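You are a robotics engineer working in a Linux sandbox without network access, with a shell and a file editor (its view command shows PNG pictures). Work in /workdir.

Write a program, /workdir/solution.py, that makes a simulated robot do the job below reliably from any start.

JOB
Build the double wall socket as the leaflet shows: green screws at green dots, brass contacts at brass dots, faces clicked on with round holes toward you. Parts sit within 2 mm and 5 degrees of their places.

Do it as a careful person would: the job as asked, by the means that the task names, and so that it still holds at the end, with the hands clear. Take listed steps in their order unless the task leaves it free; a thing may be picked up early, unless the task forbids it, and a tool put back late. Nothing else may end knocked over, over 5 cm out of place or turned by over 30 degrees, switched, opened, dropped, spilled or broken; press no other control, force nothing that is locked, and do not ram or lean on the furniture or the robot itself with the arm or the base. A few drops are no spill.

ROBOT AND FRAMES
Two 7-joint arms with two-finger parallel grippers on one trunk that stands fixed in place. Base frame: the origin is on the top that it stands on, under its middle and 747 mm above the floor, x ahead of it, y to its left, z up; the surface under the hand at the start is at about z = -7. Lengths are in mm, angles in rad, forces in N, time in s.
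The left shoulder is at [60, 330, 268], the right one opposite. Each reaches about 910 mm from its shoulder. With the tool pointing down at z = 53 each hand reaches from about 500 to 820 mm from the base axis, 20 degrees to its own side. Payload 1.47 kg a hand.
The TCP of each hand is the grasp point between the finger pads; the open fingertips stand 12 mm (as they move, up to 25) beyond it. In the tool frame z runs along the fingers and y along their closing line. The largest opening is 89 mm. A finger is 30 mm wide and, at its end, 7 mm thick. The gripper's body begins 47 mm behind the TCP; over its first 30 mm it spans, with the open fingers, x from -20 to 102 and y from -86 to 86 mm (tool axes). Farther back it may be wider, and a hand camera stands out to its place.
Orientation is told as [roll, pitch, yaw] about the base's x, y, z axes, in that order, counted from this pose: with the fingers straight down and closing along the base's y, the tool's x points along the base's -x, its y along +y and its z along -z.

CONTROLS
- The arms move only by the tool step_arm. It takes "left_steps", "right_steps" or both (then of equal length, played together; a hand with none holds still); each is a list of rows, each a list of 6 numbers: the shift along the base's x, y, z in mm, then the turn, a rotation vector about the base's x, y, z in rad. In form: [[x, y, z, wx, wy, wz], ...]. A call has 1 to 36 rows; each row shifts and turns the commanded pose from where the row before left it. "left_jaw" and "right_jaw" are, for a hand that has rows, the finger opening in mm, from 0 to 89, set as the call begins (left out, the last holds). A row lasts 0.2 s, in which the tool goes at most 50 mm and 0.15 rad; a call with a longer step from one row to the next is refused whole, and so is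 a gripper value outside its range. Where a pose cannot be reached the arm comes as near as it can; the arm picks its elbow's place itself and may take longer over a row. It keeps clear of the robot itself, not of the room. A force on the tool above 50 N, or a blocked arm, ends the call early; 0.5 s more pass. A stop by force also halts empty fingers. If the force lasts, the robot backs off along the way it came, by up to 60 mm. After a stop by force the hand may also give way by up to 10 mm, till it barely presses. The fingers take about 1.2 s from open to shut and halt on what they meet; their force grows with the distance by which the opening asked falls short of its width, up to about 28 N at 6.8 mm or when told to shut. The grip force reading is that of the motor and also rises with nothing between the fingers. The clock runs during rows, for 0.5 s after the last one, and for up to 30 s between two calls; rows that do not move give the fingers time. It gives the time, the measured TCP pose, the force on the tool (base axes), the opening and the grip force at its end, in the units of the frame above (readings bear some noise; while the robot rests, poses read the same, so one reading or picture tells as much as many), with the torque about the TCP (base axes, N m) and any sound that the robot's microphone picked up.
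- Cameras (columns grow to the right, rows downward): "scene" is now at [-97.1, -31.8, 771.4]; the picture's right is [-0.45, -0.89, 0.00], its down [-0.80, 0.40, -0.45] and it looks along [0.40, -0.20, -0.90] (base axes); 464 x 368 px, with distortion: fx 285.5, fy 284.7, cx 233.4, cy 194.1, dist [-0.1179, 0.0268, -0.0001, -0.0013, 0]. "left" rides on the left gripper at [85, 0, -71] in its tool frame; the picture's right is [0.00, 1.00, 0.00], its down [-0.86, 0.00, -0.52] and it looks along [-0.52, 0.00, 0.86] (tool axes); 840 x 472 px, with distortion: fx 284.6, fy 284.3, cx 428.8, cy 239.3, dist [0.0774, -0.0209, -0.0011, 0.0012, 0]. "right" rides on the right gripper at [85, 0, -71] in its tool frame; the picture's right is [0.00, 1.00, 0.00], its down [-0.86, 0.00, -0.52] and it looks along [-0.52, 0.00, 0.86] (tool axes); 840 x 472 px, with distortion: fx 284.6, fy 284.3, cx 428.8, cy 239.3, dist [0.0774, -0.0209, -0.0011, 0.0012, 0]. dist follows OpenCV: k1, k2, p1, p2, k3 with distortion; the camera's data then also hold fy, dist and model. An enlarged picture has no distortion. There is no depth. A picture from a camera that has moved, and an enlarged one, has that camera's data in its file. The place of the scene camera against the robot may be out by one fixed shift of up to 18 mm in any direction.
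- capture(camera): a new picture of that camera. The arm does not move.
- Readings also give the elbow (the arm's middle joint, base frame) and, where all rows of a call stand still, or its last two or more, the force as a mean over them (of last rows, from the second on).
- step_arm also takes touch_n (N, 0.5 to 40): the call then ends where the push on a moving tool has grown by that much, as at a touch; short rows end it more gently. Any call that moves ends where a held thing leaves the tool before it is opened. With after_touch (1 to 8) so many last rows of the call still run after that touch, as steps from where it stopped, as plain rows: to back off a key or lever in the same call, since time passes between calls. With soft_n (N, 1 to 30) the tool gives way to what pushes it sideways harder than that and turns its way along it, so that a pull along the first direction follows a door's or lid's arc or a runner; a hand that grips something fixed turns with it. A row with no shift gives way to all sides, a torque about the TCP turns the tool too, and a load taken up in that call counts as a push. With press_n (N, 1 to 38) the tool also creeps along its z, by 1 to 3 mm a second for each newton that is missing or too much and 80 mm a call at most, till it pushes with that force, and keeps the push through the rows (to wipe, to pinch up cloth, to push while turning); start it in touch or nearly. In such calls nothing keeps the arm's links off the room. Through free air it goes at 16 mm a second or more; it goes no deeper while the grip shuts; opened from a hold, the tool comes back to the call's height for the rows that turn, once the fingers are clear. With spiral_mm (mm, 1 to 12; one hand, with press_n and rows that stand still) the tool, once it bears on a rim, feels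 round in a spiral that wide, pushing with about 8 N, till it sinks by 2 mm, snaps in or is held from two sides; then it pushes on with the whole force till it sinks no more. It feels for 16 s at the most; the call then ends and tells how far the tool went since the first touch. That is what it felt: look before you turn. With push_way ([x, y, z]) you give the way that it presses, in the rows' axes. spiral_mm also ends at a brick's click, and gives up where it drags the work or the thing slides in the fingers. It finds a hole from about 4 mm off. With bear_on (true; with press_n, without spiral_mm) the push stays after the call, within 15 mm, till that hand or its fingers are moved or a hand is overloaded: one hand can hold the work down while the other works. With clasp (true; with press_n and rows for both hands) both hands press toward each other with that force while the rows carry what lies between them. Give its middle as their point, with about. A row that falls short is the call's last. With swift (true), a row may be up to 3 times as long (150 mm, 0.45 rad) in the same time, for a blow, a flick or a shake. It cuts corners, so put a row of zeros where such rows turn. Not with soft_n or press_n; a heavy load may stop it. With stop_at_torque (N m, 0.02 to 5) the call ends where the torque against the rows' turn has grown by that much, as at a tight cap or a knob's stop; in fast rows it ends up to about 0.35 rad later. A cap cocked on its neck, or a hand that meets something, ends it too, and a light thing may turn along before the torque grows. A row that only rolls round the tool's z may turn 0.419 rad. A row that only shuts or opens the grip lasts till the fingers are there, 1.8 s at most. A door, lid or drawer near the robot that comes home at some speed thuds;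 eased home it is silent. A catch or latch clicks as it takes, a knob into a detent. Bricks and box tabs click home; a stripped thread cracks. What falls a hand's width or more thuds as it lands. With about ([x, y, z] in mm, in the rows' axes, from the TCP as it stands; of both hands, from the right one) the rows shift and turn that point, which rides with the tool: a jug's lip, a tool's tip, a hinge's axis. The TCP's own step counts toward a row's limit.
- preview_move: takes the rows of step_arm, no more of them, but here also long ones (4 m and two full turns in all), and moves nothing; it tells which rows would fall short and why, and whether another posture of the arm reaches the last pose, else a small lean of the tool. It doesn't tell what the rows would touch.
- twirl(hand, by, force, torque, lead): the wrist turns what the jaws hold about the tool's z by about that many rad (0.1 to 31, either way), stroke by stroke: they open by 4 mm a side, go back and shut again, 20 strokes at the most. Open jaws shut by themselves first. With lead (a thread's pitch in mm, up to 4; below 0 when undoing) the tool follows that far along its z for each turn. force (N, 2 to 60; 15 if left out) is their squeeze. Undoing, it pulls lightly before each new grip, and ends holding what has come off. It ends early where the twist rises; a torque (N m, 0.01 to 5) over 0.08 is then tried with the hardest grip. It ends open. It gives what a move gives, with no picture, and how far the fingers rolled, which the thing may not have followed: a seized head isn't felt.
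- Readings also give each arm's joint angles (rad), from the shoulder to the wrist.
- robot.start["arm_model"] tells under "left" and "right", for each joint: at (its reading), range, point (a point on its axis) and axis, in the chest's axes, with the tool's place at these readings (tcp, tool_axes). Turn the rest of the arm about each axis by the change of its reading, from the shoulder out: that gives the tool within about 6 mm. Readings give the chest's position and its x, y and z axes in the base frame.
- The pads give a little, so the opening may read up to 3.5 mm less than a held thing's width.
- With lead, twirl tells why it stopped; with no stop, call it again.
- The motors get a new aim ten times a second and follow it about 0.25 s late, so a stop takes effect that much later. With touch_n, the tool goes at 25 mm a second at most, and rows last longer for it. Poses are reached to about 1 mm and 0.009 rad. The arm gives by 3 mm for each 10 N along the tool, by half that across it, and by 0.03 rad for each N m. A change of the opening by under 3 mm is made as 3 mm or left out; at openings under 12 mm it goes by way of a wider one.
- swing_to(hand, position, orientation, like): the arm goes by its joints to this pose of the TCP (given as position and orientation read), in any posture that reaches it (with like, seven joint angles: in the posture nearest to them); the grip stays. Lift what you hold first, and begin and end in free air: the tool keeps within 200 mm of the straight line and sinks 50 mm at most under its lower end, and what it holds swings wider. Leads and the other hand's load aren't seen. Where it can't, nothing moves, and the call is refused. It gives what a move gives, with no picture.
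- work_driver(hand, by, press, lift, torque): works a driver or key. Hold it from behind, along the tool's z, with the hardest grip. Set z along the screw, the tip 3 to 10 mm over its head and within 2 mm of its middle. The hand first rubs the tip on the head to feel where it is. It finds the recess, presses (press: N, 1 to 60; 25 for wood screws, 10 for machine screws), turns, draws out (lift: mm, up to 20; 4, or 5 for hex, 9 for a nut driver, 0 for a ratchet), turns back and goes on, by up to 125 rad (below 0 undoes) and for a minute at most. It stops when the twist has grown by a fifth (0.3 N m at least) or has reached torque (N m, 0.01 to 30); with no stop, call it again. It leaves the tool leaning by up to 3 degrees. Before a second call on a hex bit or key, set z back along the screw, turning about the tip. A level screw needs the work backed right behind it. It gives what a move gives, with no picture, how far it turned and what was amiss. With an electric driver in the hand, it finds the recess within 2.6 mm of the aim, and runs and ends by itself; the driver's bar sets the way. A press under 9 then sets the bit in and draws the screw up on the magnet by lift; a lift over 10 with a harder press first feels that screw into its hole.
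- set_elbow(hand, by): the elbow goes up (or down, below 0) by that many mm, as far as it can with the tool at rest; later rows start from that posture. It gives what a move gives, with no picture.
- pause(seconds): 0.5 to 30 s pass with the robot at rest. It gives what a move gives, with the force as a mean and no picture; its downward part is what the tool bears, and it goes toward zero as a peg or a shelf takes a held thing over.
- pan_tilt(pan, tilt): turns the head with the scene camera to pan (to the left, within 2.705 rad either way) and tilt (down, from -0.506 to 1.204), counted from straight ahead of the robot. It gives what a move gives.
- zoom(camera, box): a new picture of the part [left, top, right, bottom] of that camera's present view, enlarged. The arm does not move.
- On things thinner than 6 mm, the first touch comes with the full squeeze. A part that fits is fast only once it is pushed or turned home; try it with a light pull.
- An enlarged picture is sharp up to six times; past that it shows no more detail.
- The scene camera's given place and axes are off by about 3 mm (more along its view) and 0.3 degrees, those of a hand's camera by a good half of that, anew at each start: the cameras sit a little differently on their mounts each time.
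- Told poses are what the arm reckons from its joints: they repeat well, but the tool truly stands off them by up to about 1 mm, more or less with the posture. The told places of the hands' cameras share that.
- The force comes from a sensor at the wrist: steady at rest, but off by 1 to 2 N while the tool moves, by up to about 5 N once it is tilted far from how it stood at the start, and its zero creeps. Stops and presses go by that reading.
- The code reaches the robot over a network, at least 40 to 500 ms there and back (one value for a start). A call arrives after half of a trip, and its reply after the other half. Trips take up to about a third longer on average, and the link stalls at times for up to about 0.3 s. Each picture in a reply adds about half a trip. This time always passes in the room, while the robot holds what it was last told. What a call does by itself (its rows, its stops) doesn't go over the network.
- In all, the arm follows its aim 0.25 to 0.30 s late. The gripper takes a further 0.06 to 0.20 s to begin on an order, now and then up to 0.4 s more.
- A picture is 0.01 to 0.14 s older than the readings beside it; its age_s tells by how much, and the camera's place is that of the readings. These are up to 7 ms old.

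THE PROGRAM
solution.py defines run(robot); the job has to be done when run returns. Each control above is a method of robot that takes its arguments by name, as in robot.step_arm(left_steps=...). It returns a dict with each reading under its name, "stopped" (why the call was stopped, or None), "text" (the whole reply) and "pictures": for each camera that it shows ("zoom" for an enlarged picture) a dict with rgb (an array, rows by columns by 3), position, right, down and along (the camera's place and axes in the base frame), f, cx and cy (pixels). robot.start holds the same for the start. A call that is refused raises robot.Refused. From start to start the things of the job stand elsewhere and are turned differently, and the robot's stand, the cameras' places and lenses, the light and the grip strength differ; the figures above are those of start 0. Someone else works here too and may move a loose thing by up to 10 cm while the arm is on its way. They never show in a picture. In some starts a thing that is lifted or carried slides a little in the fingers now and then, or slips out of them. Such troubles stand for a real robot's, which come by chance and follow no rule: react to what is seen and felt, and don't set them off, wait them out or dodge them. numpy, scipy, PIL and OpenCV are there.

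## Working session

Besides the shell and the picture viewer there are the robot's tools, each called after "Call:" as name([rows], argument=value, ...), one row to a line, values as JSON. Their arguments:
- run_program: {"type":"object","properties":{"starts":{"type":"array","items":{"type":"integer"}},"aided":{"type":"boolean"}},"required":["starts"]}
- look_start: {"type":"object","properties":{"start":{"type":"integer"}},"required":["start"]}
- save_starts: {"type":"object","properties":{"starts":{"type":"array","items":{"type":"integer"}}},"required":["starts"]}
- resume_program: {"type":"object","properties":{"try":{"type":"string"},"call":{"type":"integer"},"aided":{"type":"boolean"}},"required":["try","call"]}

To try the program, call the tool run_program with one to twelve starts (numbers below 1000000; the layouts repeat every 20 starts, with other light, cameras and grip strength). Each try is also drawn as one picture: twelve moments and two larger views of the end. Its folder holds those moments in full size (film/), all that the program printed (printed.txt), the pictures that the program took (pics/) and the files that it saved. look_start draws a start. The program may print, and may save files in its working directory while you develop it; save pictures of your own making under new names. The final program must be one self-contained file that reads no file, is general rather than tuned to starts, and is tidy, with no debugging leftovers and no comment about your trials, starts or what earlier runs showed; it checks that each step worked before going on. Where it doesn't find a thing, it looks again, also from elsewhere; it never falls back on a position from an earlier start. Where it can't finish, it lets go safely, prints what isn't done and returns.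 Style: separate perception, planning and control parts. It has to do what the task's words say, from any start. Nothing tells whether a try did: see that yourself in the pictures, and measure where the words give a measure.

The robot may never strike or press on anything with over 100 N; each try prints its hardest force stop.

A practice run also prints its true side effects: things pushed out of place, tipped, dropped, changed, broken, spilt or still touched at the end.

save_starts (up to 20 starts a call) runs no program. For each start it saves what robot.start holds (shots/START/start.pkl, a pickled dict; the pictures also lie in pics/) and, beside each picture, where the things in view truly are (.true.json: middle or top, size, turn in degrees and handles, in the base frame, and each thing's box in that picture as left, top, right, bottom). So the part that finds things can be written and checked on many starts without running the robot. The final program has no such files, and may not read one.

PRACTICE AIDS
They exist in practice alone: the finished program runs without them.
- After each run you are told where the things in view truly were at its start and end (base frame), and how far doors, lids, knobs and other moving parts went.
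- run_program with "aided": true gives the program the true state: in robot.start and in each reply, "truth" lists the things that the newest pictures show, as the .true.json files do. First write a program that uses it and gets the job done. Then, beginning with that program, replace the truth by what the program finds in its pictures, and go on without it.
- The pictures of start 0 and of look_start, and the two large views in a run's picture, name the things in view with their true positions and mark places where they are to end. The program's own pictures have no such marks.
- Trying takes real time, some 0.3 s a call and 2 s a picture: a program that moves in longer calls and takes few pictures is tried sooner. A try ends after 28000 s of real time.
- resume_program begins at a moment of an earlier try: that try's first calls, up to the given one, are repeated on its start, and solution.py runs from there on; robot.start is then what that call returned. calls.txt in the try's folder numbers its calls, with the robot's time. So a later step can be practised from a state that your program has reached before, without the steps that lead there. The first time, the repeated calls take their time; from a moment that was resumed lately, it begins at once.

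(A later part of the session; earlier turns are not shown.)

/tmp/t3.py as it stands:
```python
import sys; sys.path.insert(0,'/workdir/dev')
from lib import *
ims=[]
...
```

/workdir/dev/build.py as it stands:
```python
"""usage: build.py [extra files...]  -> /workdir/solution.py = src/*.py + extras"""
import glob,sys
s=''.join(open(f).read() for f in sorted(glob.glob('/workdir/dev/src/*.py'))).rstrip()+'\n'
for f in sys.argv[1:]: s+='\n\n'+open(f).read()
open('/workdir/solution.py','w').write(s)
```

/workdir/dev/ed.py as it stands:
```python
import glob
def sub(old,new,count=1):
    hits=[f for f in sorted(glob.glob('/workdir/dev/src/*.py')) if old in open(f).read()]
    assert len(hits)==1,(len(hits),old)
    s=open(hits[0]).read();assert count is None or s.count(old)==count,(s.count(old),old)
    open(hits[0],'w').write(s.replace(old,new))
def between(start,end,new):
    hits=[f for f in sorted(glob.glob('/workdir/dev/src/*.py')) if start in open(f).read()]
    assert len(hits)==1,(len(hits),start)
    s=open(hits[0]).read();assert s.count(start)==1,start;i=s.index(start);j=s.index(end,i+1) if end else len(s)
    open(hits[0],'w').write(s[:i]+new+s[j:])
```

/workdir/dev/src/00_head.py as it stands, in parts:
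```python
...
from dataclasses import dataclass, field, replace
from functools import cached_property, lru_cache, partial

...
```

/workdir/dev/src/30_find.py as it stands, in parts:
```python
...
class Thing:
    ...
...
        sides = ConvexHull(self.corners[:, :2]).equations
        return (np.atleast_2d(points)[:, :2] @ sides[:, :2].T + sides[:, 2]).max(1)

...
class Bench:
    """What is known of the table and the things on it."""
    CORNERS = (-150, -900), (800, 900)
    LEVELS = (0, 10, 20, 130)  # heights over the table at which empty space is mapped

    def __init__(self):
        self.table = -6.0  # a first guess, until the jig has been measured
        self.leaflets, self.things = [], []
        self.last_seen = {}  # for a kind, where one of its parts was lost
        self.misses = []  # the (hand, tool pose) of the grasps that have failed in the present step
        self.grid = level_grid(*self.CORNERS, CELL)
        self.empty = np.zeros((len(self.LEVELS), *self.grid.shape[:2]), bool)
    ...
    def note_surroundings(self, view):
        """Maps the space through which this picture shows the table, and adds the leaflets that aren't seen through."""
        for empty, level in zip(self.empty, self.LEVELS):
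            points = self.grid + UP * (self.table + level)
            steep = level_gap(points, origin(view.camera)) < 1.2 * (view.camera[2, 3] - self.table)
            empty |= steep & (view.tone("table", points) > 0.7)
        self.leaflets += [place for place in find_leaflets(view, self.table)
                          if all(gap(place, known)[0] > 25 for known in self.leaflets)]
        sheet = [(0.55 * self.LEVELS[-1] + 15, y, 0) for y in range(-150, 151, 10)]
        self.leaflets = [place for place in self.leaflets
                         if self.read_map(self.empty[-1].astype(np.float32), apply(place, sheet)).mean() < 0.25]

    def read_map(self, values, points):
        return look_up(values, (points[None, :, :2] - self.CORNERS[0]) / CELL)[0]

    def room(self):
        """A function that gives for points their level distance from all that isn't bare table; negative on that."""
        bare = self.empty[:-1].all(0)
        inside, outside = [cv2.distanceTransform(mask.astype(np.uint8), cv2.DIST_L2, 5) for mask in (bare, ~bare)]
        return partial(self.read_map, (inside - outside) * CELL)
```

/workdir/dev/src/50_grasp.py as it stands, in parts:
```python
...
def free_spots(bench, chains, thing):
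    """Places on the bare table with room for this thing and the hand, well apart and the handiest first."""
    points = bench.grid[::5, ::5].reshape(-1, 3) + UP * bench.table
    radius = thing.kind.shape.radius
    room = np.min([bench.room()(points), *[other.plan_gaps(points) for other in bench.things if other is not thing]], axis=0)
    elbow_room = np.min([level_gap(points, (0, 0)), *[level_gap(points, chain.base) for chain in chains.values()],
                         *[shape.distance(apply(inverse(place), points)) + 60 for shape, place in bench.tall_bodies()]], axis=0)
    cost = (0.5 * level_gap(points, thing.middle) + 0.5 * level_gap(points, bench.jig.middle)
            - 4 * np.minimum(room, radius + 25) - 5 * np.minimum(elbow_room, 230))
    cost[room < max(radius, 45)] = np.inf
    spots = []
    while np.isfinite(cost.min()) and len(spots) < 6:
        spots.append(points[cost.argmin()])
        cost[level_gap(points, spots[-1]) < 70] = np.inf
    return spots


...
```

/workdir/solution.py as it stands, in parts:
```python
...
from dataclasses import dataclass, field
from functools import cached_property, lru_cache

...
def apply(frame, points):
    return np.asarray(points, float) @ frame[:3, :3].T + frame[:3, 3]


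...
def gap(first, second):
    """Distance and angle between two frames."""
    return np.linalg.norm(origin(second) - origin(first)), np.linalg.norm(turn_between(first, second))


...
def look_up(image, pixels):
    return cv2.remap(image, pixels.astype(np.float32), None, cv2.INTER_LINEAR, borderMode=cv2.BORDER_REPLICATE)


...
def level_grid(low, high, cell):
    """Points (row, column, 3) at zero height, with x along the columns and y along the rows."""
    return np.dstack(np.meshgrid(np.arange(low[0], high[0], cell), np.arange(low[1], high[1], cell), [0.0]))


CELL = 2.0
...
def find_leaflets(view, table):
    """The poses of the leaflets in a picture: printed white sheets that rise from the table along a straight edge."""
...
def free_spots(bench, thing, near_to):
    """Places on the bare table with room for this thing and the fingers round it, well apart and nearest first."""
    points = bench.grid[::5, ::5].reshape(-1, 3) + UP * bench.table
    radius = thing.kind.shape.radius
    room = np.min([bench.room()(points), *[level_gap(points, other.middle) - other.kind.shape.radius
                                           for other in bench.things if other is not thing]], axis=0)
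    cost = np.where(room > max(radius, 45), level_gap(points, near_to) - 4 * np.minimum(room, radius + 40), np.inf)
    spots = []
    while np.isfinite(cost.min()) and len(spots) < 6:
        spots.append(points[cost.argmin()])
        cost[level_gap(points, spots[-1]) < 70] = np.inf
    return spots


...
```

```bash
between('''    def plan_gap(self, points):''','''class Bench''','''    def plan_gaps(self, points):
        """How far each point is from the thing's outline as seen from above; negative within it."""
        sides = ConvexHull(self.corners[:, :2]).equations
        return (np.atleast_2d(points)[:, :2] @ sides[:, :2].T + sides[:, 2]).max(1)

    def plan_gap(self, points):
        return self.plan_gaps(points).min()


''')

# ---- control
sub('''        self.heard = str(reply.get("heard") or "")''','''        self.snapped |= "snap" in str(reply.get("heard"))''')
sub('''        self.chain = Chain(robot.start, hand)
''','''        self.chain = Chain(robot.start, hand)
        self.snapped = False  # whether something has been heard to snap since this was last cleared
''')
between('''    def press(self, most):''','''    def wait(self):''','''    def press(self, most, lowest=-np.inf):
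        """From a touch, goes down step by step, giving way sideways, up to a force, a height or a snap."""
        for _ in range(20):
            push = self.force - self.unloaded
            if self.snapped or push[2] > most - 4 or self.tool[2, 3] < lowest:
                return
            self.step([shifted(self.aim, [*np.clip(0.22 * push[:2], -1, 1), -1.3])])

''')
E
cat > src/70_job.py <<'E'
# ======================================================================================================================
# The job
# ======================================================================================================================

# From where the left hand looks over the table: x, y and yaw. The right hand's are their mirror images.
STATIONS = [(340, 60, 0), (270, 90, PI), (380, 400, PI), (440, 330, PI / 2)]

# How far a guessed pose may be out, along and about x, y and z.
ANYHOW = (5, 5, 3, 0.14, 0.14, 0.1)
ROUGH = (4, 4, 1, 0.03, 0.03, 0.1)
CLOSE = (2.5, 2.5, 1.5, 0.03, 0.03, 0.04)
EXACT = (1, 1, 0.6, 0.004, 0.004, 0.012)
IN_SEAT = (0.6, 0.6, 0.08, 0.002, 0.002, 0.01)
OFF_SEAT = (2, 2, 3, 0.06, 0.1, 0.04)
IN_GRIP = (1.0, 0.4, 0.15, 0.002, 0.002, 0.005)
SLID = (4, 0.4, 3, 0.004, 0.2, 0.005)


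class Scout:
    """Finds and measures things with the hands' cameras and keeps the bench up to date."""

    def __init__(self, team, bench):
        self.team, self.bench = team, bench
        self.rejected = []  # the (kind, place) of the guesses of the present search that came to nothing

    def survey(self, lost=None):
        """Looks over the table from all stations; a search for a lost part ends when nothing is missing."""
        self.rejected = []
        for hand in list(self.team.chains):
            for x, y, yaw in STATIONS:
                if lost and not self.bench.missing():
                    return
                arm = self.team.use(hand)
                arm.open_wide()
                if arm.travel(tool_pose((x, arm.side * y, HIGH - 20), arm.side * yaw)):
                    arm.straighten()
                    if not arm.calibrated:
                        arm.calibrate()
                    self.look_round(lost)

    def search_near(self, point, lost=None):
        """Looks round a point from up to three sides, until nothing is missing."""
        self.rejected = []
        arm = self.team.arm
        above = np.r_[point[:2], self.bench.table + 170]
        for yaw in yaw_and_lean(arm.aim)[0] + np.array([0, 2.1, -2.1]):
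            if self.bench.missing():
                arm.open_wide()
                goals = (tool_pose(above, yaw + turn) @ pose((back, 0, 0)) for back in (0, 90) for turn in TURNS[:3])
                if any(reaches(self.bench, arm.chain, goal) and arm.travel(goal) for goal in goals):
                    self.look_round(lost)

    def look_round(self, lost):
        """Adds the missing things that are in view. A part of the kind that is lost may lie on any side and on others."""
        view = self.team.arm.view()
        self.bench.note_surroundings(view)
        for kind, astray in [*[(kind, False) for kind in KIT], (lost, True)]:
            for guesses in self.sightings(view, kind, astray) if kind in self.bench.missing() else ():
                if kind in self.bench.missing() and not self.examine(kind, guesses):
                    self.rejected.append((kind, origin(guesses[0].pose)))

    def sightings(self, view, kind, astray):
        """For each place that is worth a closer look, the guesses at how a thing of this kind lies there."""
        shape, table = kind.shape, self.bench.table
        if kind in CONTACTS and not astray:
            slots = [tray.pose @ pose((0, y, 0)) for tray in self.bench.all_of(TRAY) for y in TRAY_SLOTS]
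            return [[Guess(slot, CLOSE, 2)] for slot in slots if view.sees(apply(slot, shape.corners)).all()]
        rests = range(len(resting_poses(shape))) if astray and kind.handling and kind is not PLATE else [UPRIGHT]
        floor, spread, depth = ((table + 14, ANYHOW, 16) if kind is PLATE else (table, ANYHOW, 12) if astray
                                else (table, ROUGH, 7 if kind is JIG else 3))
        found = [item for rest in rests for item in spot(view, kind, floor, rest, 0.42 if astray else 0.55)]
        room, places = self.bench.room(), []
        for _, place in sorted(found, key=lambda item: -item[0]):
            if self.may_lie(view, Thing(kind, place), room, astray):
                guesses = next((known for known in places if gap(known[0].pose, place)[0] < 30), None)
                if guesses is None:
                    places.append(guesses := [])
                guesses += [Guess(turned(shape, place, UP * yaw), spread, depth) for yaw in ((0, PI) if kind.mark or astray else (0,))]
        return places[:4]

    def may_lie(self, view, thing, room, astray):
        """Whether a guessed thing is in plain view, on the table, and not at something that is known to be another."""
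        middle, others = thing.middle, self.bench.things
        return (view.sees(thing.corners).mean() > 0.9 and room(middle[None])[0] > -thing.kind.shape.radius - 45
                and all(level_gap(middle, chain.base) > 85 for chain in self.team.chains.values())
                and all(shape.distance(apply(inverse(place), [middle]))[0] > 0 for shape, place in self.bench.tall_bodies())
                and (astray or thing.kind is PLATE or all(other.plan_gap(middle) > 0 for other in others))
                and not self.is_known(thing)
                and sum(kind is thing.kind and level_gap(place, middle) < 20 for kind, place in self.rejected) < 2 + astray)

    def is_known(self, thing):
        return any(other.kind.shape is thing.kind.shape and level_gap(other.middle, thing.middle) < 8 for other in self.bench.things)

    def examine(self, kind, guesses):
        """Takes a closer look at a place, and adds the thing if it is there and isn't known yet."""
        thing = Thing(kind, guesses[0].pose)
        if self.is_known(thing) or not self.identify(thing, guesses, known=False) or self.is_known(thing):
            return False
        self.bench.things.append(thing)
        return True

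    def identify(self, thing, guesses, known):
        """Measures a thing in an enlarged picture; tells whether it is there."""
        view = self.team.arm.close_up(thing.corners, 3 * guesses[0].spread[0])
        fit = recognise(view, thing.kind, guesses, self.bench.floor_under(thing), self.bench.round(thing), known)
        if fit:
            self.bench.put(thing, fit.pose)
        return fit is not None

    def confirm(self, thing):
        """Measures a loose thing anew; one that is no longer there is forgotten."""
        tray = self.bench.tray_under(thing)
        if tray:
            self.identify(tray, [Guess(tray.pose, ROUGH, 2)], known=True)
        if not self.identify(thing, [Guess(thing.pose, CLOSE, 2), Guess(thing.pose, ANYHOW, 5)], known=True):
            self.bench.lose(thing)
            raise Setback(f"a {thing.kind.name} is no longer where it was")

    def measure_grip(self, view, thing, grip):
        """The pose in the tool frame of a held thing, which may have slid between the pads."""
        tool = self.team.arm.tool
        fit = fit_either(view, thing.kind.shape, *[Guess(tool @ grip, spread, axes=tool) for spread in (IN_GRIP, SLID)])
        if fit.support < 0.38:
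            raise Setback(f"the {thing.kind.name} isn't seen in the fingers")
        return inverse(tool) @ fit.pose

    def measure_work(self, view):
        """Measures the jig, and the parts that are built in as far as they show."""
        jig = self.bench.jig
        for spread in (CLOSE, EXACT):
            fit = fit_pose(view, JIG.shape, Guess(jig.pose, spread), self.bench.round(jig), 120)
            if fit.support < 0.3:
                raise Setback("the jig isn't seen")
            self.bench.put(jig, fit.pose)
        for thing in self.bench.built_in():
            fit = fit_pose(view, thing.kind.shape, Guess(thing.pose, IN_SEAT), self.bench.round(thing), 45)
            if fit.support > 0.45 and fit.count > 60:
                thing.pose = fit.pose

    def misfit(self, thing, step):
        """Measures a part that has been let go at its seat; tells what is wrong with how it sits, if anything is."""
        view = self.team.arm.close_up(self.bench.jig.corners, 4)
        thing.pose = seat_pose(self.bench, step)
        self.measure_work(view)
        seat = seat_pose(self.bench, step)
        fit = fit_either(view, thing.kind.shape, Guess(seat, IN_SEAT), Guess(raised(seat, 3), OFF_SEAT), self.bench.round(thing))
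        if fit.support < 0.38:
            self.bench.lose(thing)
            raise Setback(f"the {thing.kind.name} isn't seen in its seat")
        thing.pose = fit.pose
        offset = twist_of(inverse(self.bench.jig.pose @ pose(step.seat)) @ fit.pose)
        aside, high, angle = np.linalg.norm(offset[:2]), offset[2], np.degrees(np.linalg.norm(offset[3:]))
        if aside > 1.9 or high > 1.2 or angle > 3:
            return f"the {thing.kind.name} sits {aside:.1f} mm aside, {high:.1f} mm high and {angle:.1f} degrees askew"
        return None


class Handler:
    """Takes, carries and places parts with the hand that is at work."""
    # Where a part catches, it is aimed this far aside, in turn.
    ASIDE = [(0, 0), (0, 0), (-0.8, 0), (0.8, 0), (0, 0.7), (0, -0.7), (-1.7, 0), (1.7, 0)]

    def __init__(self, team, bench, scout):
        self.team, self.bench, self.scout = team, bench, scout
        self.held = self.grip = None  # a thing and its pose in the tool frame

    def take(self, move):
        arm, thing, grasp = self.team.use(move.hand), move.thing, move.grasp
        grip = inverse(grasp.tool) @ thing.pose
        self.bench.misses.append((move.hand, grasp.tool))
        arm.set_jaw(grasp.opening)
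        if not arm.travel(backed_off(grasp.tool, HEADROOM), then=[grasp.tool]):
            raise Setback(f"the {arm.hand} hand finds no way to a {thing.kind.name}")
        arm.straighten()
        self.scout.confirm(thing)
        tool = thing.pose @ inverse(grip)
        if np.any(np.greater(gap(tool, grasp.tool), (9, 0.15))):
            raise Setback(f"a {thing.kind.name} lies otherwise than planned for")
        arm.settle(backed_off(tool, HEADROOM - 4))
        if arm.feel((backed_off(tool, 5), 5), (tool, 1)) and gap(arm.tool, tool)[0] > 1.6:
            raise Setback(f"the fingers meet something over a {thing.kind.name}")
        arm.set_jaw(0)
        if abs(arm.opening - grasp.width) > 2.5:
            arm.set_jaw(grasp.opening)
            raise Setback(f"the fingers have missed a {thing.kind.name}")
        self.held, self.grip = thing, shifted(grip, origin(inverse(arm.tool) @ tool) * [1, 0, 1])
        self.bench.misses.pop()
        arm.follow([backed_off(tool, rise) for rise in (6, 18, HEADROOM)])

    def look_at_held(self, *others):
        """Measures how the held thing sits, in a picture that holds these other things too."""
        arm = self.team.arm
        self.held.pose = arm.tool @ self.grip
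        view = arm.close_up(np.vstack([thing.corners for thing in (self.held, *others)]), 4)
        self.grip = self.scout.measure_grip(view, self.held, self.grip)
        self.held.pose = arm.tool @ self.grip
        return view

    def carry_over(self, targets):
        """Brings the held thing over the first of these poses to which there is a way, and returns that."""
        arm, corners = self.team.arm, self.held.kind.shape.corners
        for target in targets:
            tool = target @ inverse(self.grip)
            rise = self.bench.table + HEADROOM - apply(target, corners)[:, 2].min()
            if arm.travel(raised(tool, rise), apply(self.grip, corners), [tool]):
                arm.straighten()
                return target
        raise Setback(f"there is no way for a {self.held.kind.name} to its place")

    def lay_down(self, targets):
        arm = self.team.arm
        target = self.carry_over(targets)
        with suppress(Setback):
            self.look_at_held()
        tool = target @ inverse(self.grip)
        arm.feel((raised(tool, 40), 5), (raised(tool, 7), 3), (raised(tool, -7), 0.7), force=3)
        if arm.tool[2, 3] > tool[2, 3] + 7:
            arm.follow([raised(tool, HEADROOM)])
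            self.bench.empty[:, level_gap(self.bench.grid, origin(target)) < self.held.kind.shape.radius] = False
            raise Setback("a spot that seemed free is taken")
        self.let_go()

    def insert(self, step):
        """Lowers the held part into its seat. Where it catches, it is eased on, or else lifted and aimed anew."""
        arm, handling = self.team.arm, step.kind.handling
        self.carry_over([seat_pose(self.bench, step)])
        hover, arm.snapped = arm.aim[2, 3], False
        for aside in self.ASIDE:
            self.scout.measure_work(self.look_at_held(self.bench.jig))
            tool = seat_pose(self.bench, step) @ pose((*aside, 0)) @ inverse(self.grip)
            arm.settle(at_height(tool, hover - 4))
            arm.feel((at_height(tool, hover - 7), 1.5), (raised(tool, handling.release), 1), force=3)
            arm.press(8, tool[2, 3] + handling.guided)
            if arm.tool[2, 3] < tool[2, 3] + handling.guided:
                self.let_go()
                return
            arm.follow([at_height(arm.aim, hover)], 8)
        raise Setback(f"the {step.kind.name} doesn't go into its seat")

    def let_go(self):
        arm = self.team.arm
        self.held.pose, self.held = arm.tool @ self.grip, None
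        arm.set_jaw(arm.opening + 5)
        self.withdraw()

    def withdraw(self):
        arm = self.team.arm
        clear = max(self.bench.table + HEADROOM + 50 - arm.aim[2, 3], 26)
        arm.follow([backed_off(arm.aim, rise) for rise in (3, 10, 25, clear)])

    def press_on(self, thing, force):
        """Presses on the middle of a part with the fingertips."""
        arm = self.team.arm
        arm.set_jaw(14 if thing.kind in (FACE, BACK) else 0)
        top = apply(thing.pose, (0, 0, thing.kind.shape.corners[:, 2].max()))
        tool = shifted(arm.aim, top + UP * tip_reach(arm.opening) - origin(arm.aim))
        arm.follow([raised(tool, 8)])
        arm.feel((raised(tool, -22), 1))
        arm.press(force)
        arm.follow([raised(tool, 0), raised(tool, 4)], 6)
        self.withdraw()

    def free_hand(self):
        """After a setback: lifts the hand clear of the work and lays down what it still holds."""
        arm, thing = self.team.arm, self.held
        arm.wait()
        if thing:
            thing.pose = arm.tool @ self.grip
            if arm.opening < 2:
                self.bench.lose(thing)
                self.held = None
        with suppress(Setback):
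            self.withdraw()
        if self.held:
            spots = free_spots(self.bench, self.team.chains, thing)
            targets = resting_places(self.bench, thing.kind.shape, nearest_rest(*thing.body), spots)
            self.lay_down(within_reach(self.bench, arm.chain, self.grip, targets))

    def leave(self):
        """Lets go of what is still held, on whatever is under it if need be, and takes the hand away."""
        arm = self.team.arm
        for _ in range(3):
            with suppress(Setback):
                self.free_hand()
                break
        if self.held:
            with suppress(Setback):
                arm.feel((at_height(arm.aim, self.bench.table + 20), 3))
            self.let_go()
        arm.park()


class Builder:
    """Takes the leaflet's steps one by one and tries each again until it has worked."""
    TRIES = 12

    def __init__(self, robot):
        self.bench = Bench()
        self.team = Team(robot, self.bench)
        self.scout = Scout(self.team, self.bench)
        self.handler = Handler(self.team, self.bench, self.scout)

    def build(self):
        self.team.rise()
        self.scout.survey()
        while self.bench.to_do():
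            self.install(self.bench.to_do()[0])

    def install(self, step):
        self.bench.misses.clear()
        upset = False
        for _ in range(self.TRIES):
            try:
                if upset:
                    self.handler.free_hand()
                upset = False
                if self.attempt(step):
                    return
            except Setback as setback:
                print(f"Setback: {setback}.")
                upset = True
        raise Setback(f"a {step.kind.name} could not be built in")

    def attempt(self, step):
        """Builds a part in, or lays it where that can be done next; tells whether it is in."""
        self.find(JIG)
        self.find(step.kind)
        things = self.bench.loose(step.kind)
        things = [thing for thing in things if self.bench.jig.plan_gap(thing.middle) < 0] or things
        seat = seat_pose(self.bench, step)
        moves = [move for thing in things for move in fitting_moves(self.bench, self.team.chains, thing, seat)]
        move = min(moves, key=lambda move: move.cost, default=None)
        if move is None or move.cost > 4:
            self.stage(things, seat)
            return False
        self.handler.take(move)
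        self.handler.insert(step)
        self.secure(move.thing, step)
        return True

    def find(self, kind):
        """Looks until all parts of a kind are known: where one was lost, under the wall plate, then everywhere."""
        if kind in self.bench.missing() and kind in self.bench.last_seen:
            self.scout.search_near(self.bench.last_seen.pop(kind), kind)
        if kind not in (JIG, PLATE):
            self.clear_plate()
        if kind in self.bench.missing():
            self.bench.forget_loose()
            self.scout.survey(kind)
        if kind in self.bench.missing():
            raise Setback(f"a {kind.name} isn't found")

    def clear_plate(self):
        """Lays the wall plate aside if it is over or next to another part, or may hide one."""
        for plate in self.bench.loose(PLATE):
            crowds = any(plate.plan_gap(thing.corners) < 15 for thing in self.bench.things if thing is not plate)
            if crowds or (self.bench.missing() and plate.corners[:, 2].max() > self.bench.table + 10):
                source = plate.middle
                self.stage([plate], self.bench.jig.pose @ pose(STEPS[-1].seat))
                self.scout.search_near(source)

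    def stage(self, things, seat):
        """Lays one of these parts on a free spot."""
        move = next((move for thing in things for move in staging_moves(self.bench, self.team.chains, thing, seat)), None)
        if move is None:
            self.bench.lose(things[0])
            raise Setback(f"there is no way to take a {things[0].kind.name}")
        self.handler.take(move)
        self.handler.lay_down(move.targets)

    def secure(self, thing, step):
        """Clicks a face on, and makes sure that a part sits in its seat; one that hangs is pushed home lightly."""
        if thing.kind is FACE:
            self.handler.press_on(thing, 46)
            if not self.team.arm.snapped:
                raise Setback("the face hasn't clicked")
        if thing.kind is PLATE:
            self.handler.press_on(thing, 30)
        if self.scout.misfit(thing, step):
            if level_gap(origin(thing.pose), origin(seat_pose(self.bench, step))) < 3:
                self.handler.press_on(thing, 10)
            misfit = self.scout.misfit(thing, step)
            if misfit:
                raise Setback(misfit)
        thing.step = step


def run(robot):
    builder = Builder(robot)
    try:
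        builder.build()
        print("The double wall socket is built.")
    except (Setback, robot.Refused) as trouble:
        print(f"Stopped: {trouble}. Not built in: {', '.join(step.kind.name for step in builder.bench.to_do())}.")
    with suppress(Setback, robot.Refused):
        builder.handler.leave()
E
python3 - <<'E'
from ed import *
sub("self.parked = self.ready = False","self.parked = self.calibrated = False")
sub("            self.ready = True","            self.calibrated = True")
sub('''    def swing(self, goal, like):''','''    def open_wide(self):
        if self.opening < 85:
            self.set_jaw(89)

    def swing(self, goal, like):''')
s=open('x_log.py').read()
i=s.index("for _n,_f in list(vars(Builder)");j=s.index("_v0=Arm.view")
s=s[:i]+'''for _n in('install','stage','secure'): _wrap(Builder,_n)
for _n in('take','lay_down','insert','let_go','press_on','free_hand'): _wrap(Handler,_n)
_rel=lambda b,t:_six(inverse(b.jig.pose@pose(t.step.seat if t.step else (0,0,0)))@t.pose)
_wrap(Scout,'misfit',lambda s,t,st:f'{t.kind.name} rel {_six(inverse(s.bench.jig.pose@pose(st.seat))@t.pose)}')
for _n in('search_near','look_round'): _wrap(Scout,_n)
_wrap(Scout,'confirm',lambda s,t:_fmt(t)+f' table {s.bench.table:.1f}')
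_wrap(Scout,'survey',lambda s,*a:f'table {s.bench.table:.1f} missing {[k.name for k in s.bench.missing()]} leaflets {[_six(p)[:2] for p in s.bench.leaflets]}\\n'+'\\n'.join('        '+_fmt(t) for t in s.bench.things))
_wrap(Scout,'measure_work',lambda s,*a:f'jig {_six(s.bench.jig.pose)} '+' '.join(f'{t.kind.name[:4]}{_rel(s.bench,t)[:2]}' for t in sorted(s.bench.built_in(),key=lambda t:STEPS.index(t.step))))
_wrap(Scout,'measure_grip')
_st=lambda s,*a:f'tool {_six(s.tool@DOWN)} off {origin(s.tool)-origin(s.aim)} F {s.force} o {s.opening}'
for _n in('feel','settle','swing'): _wrap(Arm,_n,_st)
for _n in('travel',): _wrap(Arm,_n)
_wrap(Arm,'calibrate',lambda s:_six(s.correction))
_fit0=fit_pose
def fit_pose(view,shape,guess,*a,**k):
    r=_fit0(view,shape,guess,*a,**k)
    _log('  fit',next((q.name for q in KIT if q.shape is shape),'fingers'),_fmt(r),'d',np.round(_six(inverse(guess.pose)@r.pose),1));return r
_lr0=looks_right
def looks_right(view,kind,fit,bodies,known):
    r=_lr0(view,kind,fit,bodies,known)
    if fit.support>.3: _log('  looks',kind.name,r,known,f's{fit.support:.2f} n{fit.count}',' '.join(f'{t}:{top_share(view,t,kind.shape,fit.pose,bodies):.2f}' for t in(kind.tone,kind.proof,'table')),f'mark {mark_evidence(view,kind,fit.pose):.2f}')
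    return r
'''+s[j:]
s=s.replace("(t.kind.name,t.pose,t.seated)","(t.kind.name,t.pose,STEPS.index(t.step) if t.step else None)").replace("->{_six(x.target)}","->{_six(x.targets[0])}").replace("Builder.TRIES=4","Builder.TRIES=5")
open('x_log.py','w').write(s)
s=open('lib.py').read()
i=s.index("def bench_of");j=s.index("_st=pickle")
s=s[:i]+'''def bench_of(o,i=-1):
    b=Bench();d=o[i];b.table=d['table'];b.things=[Thing(KINDS[n],p,STEPS[s] if type(s) is int else None) for n,p,s in d['things']]
    for e in o[:i%len(o)+1]:
        if e['f']<400 and e['tool'][2,3]>120: b.note_surroundings(V(e))
    return b
'''+s[j:]
open('lib.py','w').write(s)
E
cat > /tmp/t3.py <<'E'
import sys; sys.path.insert(0,'/workdir/dev')
from lib import *
ims=[]
for s in (3,7,8,10,12,19):
    o=load(f'017_start{s}');i=[k for k,d in enumerate(o) if d['tool'][2,3]<200][0];t=time.time();b=bench_of(o,i);t1=time.time()-t
    p=b.all_of(PLATE)[0];sp=free_spots(b,CH,p);t=time.time();m=next(staging_moves(b,CH,p,b.jig.pose@pose(STEPS[-1].seat)),None)
    print(s,round(t1,1),[six(p)[:2] for p in b.leaflets],[x[:2] for x in sp[:3]],m and (m.hand,six(inverse(p.pose)@m.grasp.tool@DOWN),round(m.cost,2),six(m.targets[0])),round(time.time()-t,1))
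    im=cv2.cvtColor((b.empty[:-1].all(0)*200).astype(np.uint8),8)
    for k,x in enumerate(sp): c=tuple(((x[:2]-b.CORNERS[0])/2).astype(int).tolist());cv2.circle(im,c,41,(0,0,255),2);cv2.putText(im,str(k),c,0,1,(255,0,0),2)
    ims.append(cv2.resize(im,None,fx=.55,fy=.55,interpolation=cv2.INTER_AREA))
grid(ims,6,'a.png')
E
python3 /tmp/t3.py
```

```text
3 1.7 [array([ 682., -672.]), array([430., 204.]), array([ 382., -744.])] [array([ 380., -310.]), array([ 170., -140.]), array([ 470., -280.])] ('right', array([ -1.64,  -0.  ,  28.84,   0.  , -15.  ,   0.  ]), np.float64(-0.18), array([ 380.  , -310.  ,  -11.28,    0.  ,    0.  ,   11.59])) 0.7
7 1.4 [array([526., -78.]), array([ 430., -834.]), array([ 514., -126.])] [array([ 130., -150.]), array([360., 160.]), array([370., 260.])] ('right', array([ 0.  ,  0.  , 26.59, -0.  ,  0.  , -0.  ]), np.float64(-1.22), array([360.  , 160.  , -13.04,   0.  ,   0.  ,  -8.09])) 0.8
8 1.5 [array([472.,  60.]), array([ 412., -780.]), array([  424., -1152.])] [array([ 500., -350.]), array([ 540., -410.]), array([ 570., -340.])] ('left', array([ 0.  , -0.  , 26.29,  0.  ,  0.  , -0.  ]), np.float64(-1.87), array([290.  , 340.  ,  -6.45,   0.  ,   0.  ,  -7.07])) 0.8
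10 1.5 [array([ 460., -594.]), array([ 454., -630.]), array([496.,  72.]), array([502., 114.])] [array([120., 150.]), array([530., 500.]), array([200., 590.])] ('left', array([-0.  ,  0.  , 26.59, -0.  ,  0.  , -0.  ]), np.float64(-1.43), array([530.  , 500.  ,  -8.13,   0.  ,   0.  ,  -5.22])) 0.5
12 1.5 [array([ 442., -546.]), array([568., 198.]), array([ 436., -600.])] [array([160., 140.]), array([ 540., -170.]), array([ 90., 150.])] ('left', array([ 0.  ,  0.  , 26.59,  0.  ,  0.  ,  0.  ]), np.float64(-1.78), array([ 540.  , -170.  ,   -2.58,    0.  ,    0.  ,   -9.  ])) 0.6
19 1.5 [array([538., -66.]), array([ 280., -864.]), array([ 586., -870.])] [array([250., 120.]), array([ 600., -430.]), array([180., 130.])] ('left', array([-0.  , -0.  , 26.29,  0.  , -0.  ,  0.  ]), np.float64(-1.87), array([250.  , 120.  ,  -9.44,   0.  ,   0.  ,   3.57])) 0.9
```

View /workdir/view/a.png

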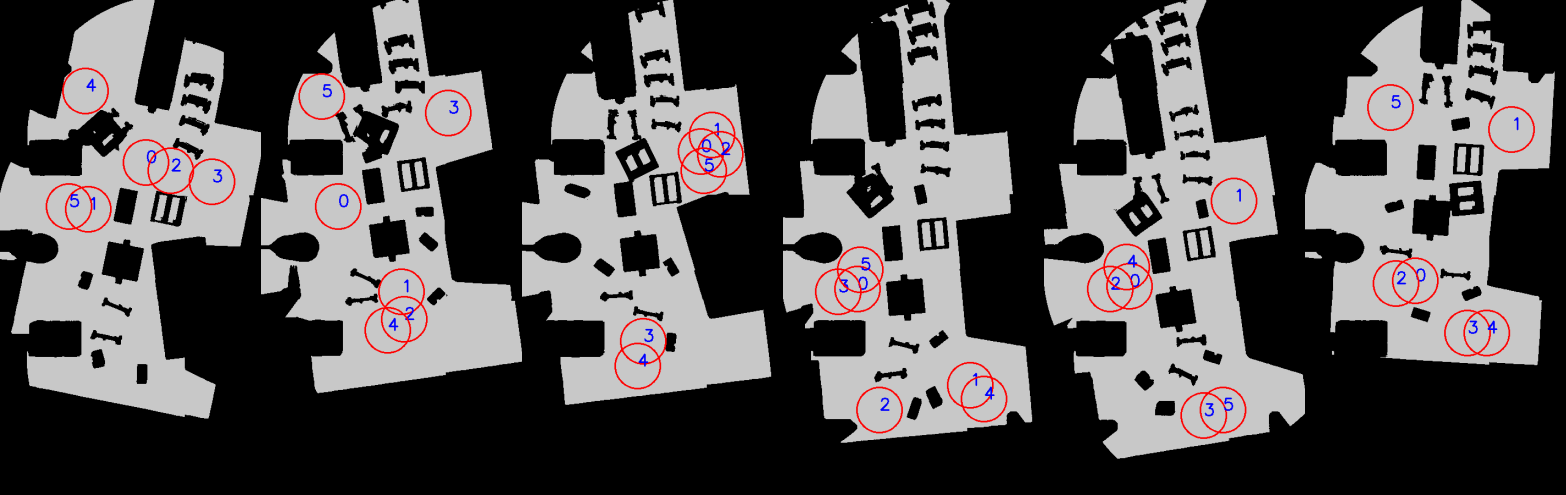

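```bash
cd /workdir/dev; python3 - <<'E'
from ed import *
sub("LEVELS = (0, 10, 20, 130)","LEVELS = (0, 10, 20)")
between('''        self.leaflets += [place for place in find_leaflets''',None,'''        self.leaflets += [place for place in find_leaflets(view, self.table)
                          if all(gap(place, known)[0] > 25 for known in self.leaflets)]
        room, footprint = self.room(), level_grid((40, -150), (180, 160), 20).reshape(-1, 3)
        self.leaflets = [place for place in self.leaflets if np.mean(room(apply(place, footprint)) > 0) < 0.15]

    def room(self):
        """A function that gives for points their level distance from all that isn't bare table; negative on that."""
        bare = self.empty.all(0)
        inside, outside = [cv2.distanceTransform(mask.astype(np.uint8), cv2.DIST_L2, 5) for mask in (bare, ~bare)]
        distances = (inside - outside) * CELL
        return lambda points: look_up(distances, (points[None, :, :2] - self.CORNERS[0]) / CELL)[0]

''')
sub("and adds the leaflets that aren't seen through.","and keeps the leaflets that don't stand in it.")
sub("cached_property, lru_cache, partial","cached_property, lru_cache")
sub('''*[other.plan_gaps(points) for other in bench.things if other is not thing]], axis=0)''','''
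                   *[other.plan_gaps(points) - 18 for other in bench.things if other is not thing]], axis=0)''')
sub("bench.room()(points), \n","bench.room()(points),\n")
E
python3 /tmp/t3.py | cut -c1-200; python3 build.py x_log.py; python3 -m pyflakes ../solution.py 2>/dev/null | head
```

```text
3 1.9 [array([ 682., -672.]), array([430., 204.])] [array([ 380., -330.]), array([ 170., -140.]), array([ 440., -290.])] ('right', array([ -1.64,  -0.  ,  28.84,   0.  , -15.  ,   0.  ]), np.float64(-
7 1.6 [array([526., -78.]), array([ 430., -834.]), array([ 514., -126.])] [array([ 110., -150.]), array([ 530., -490.]), array([360., 290.])] ('right', array([ 0.  ,  0.  , 26.59, -0.  ,  0.  , -0.  ]
8 1.7 [array([472.,  60.]), array([ 412., -780.]), array([  424., -1152.])] [array([ 500., -350.]), array([ 540., -410.]), array([ 570., -340.])] ('left', array([ 0.  , -0.  , 26.29,  0.  ,  0.  , -0.
10 1.6 [array([ 460., -594.]), array([ 454., -630.]), array([496.,  72.]), array([502., 114.])] [array([110., 150.]), array([540., 500.]), array([190., 590.])] ('left', array([-0.  ,  0.  , 26.59, -0.
12 1.6 [array([ 442., -546.]), array([568., 198.]), array([ 436., -600.])] [array([130., 150.]), array([ 540., -180.]), array([470., 600.])] ('left', array([ 0.  ,  0.  , 26.59,  0.  ,  0.  ,  0.  ]),
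19 1.6 [array([538., -66.]), array([ 586., -870.])] [array([ 600., -430.]), array([ 160., -540.]), array([480., 310.])] ('left', array([-0.  , -0.  , 26.29,  0.  , -0.  ,  0.  ]), np.float64(-1.87), a
```

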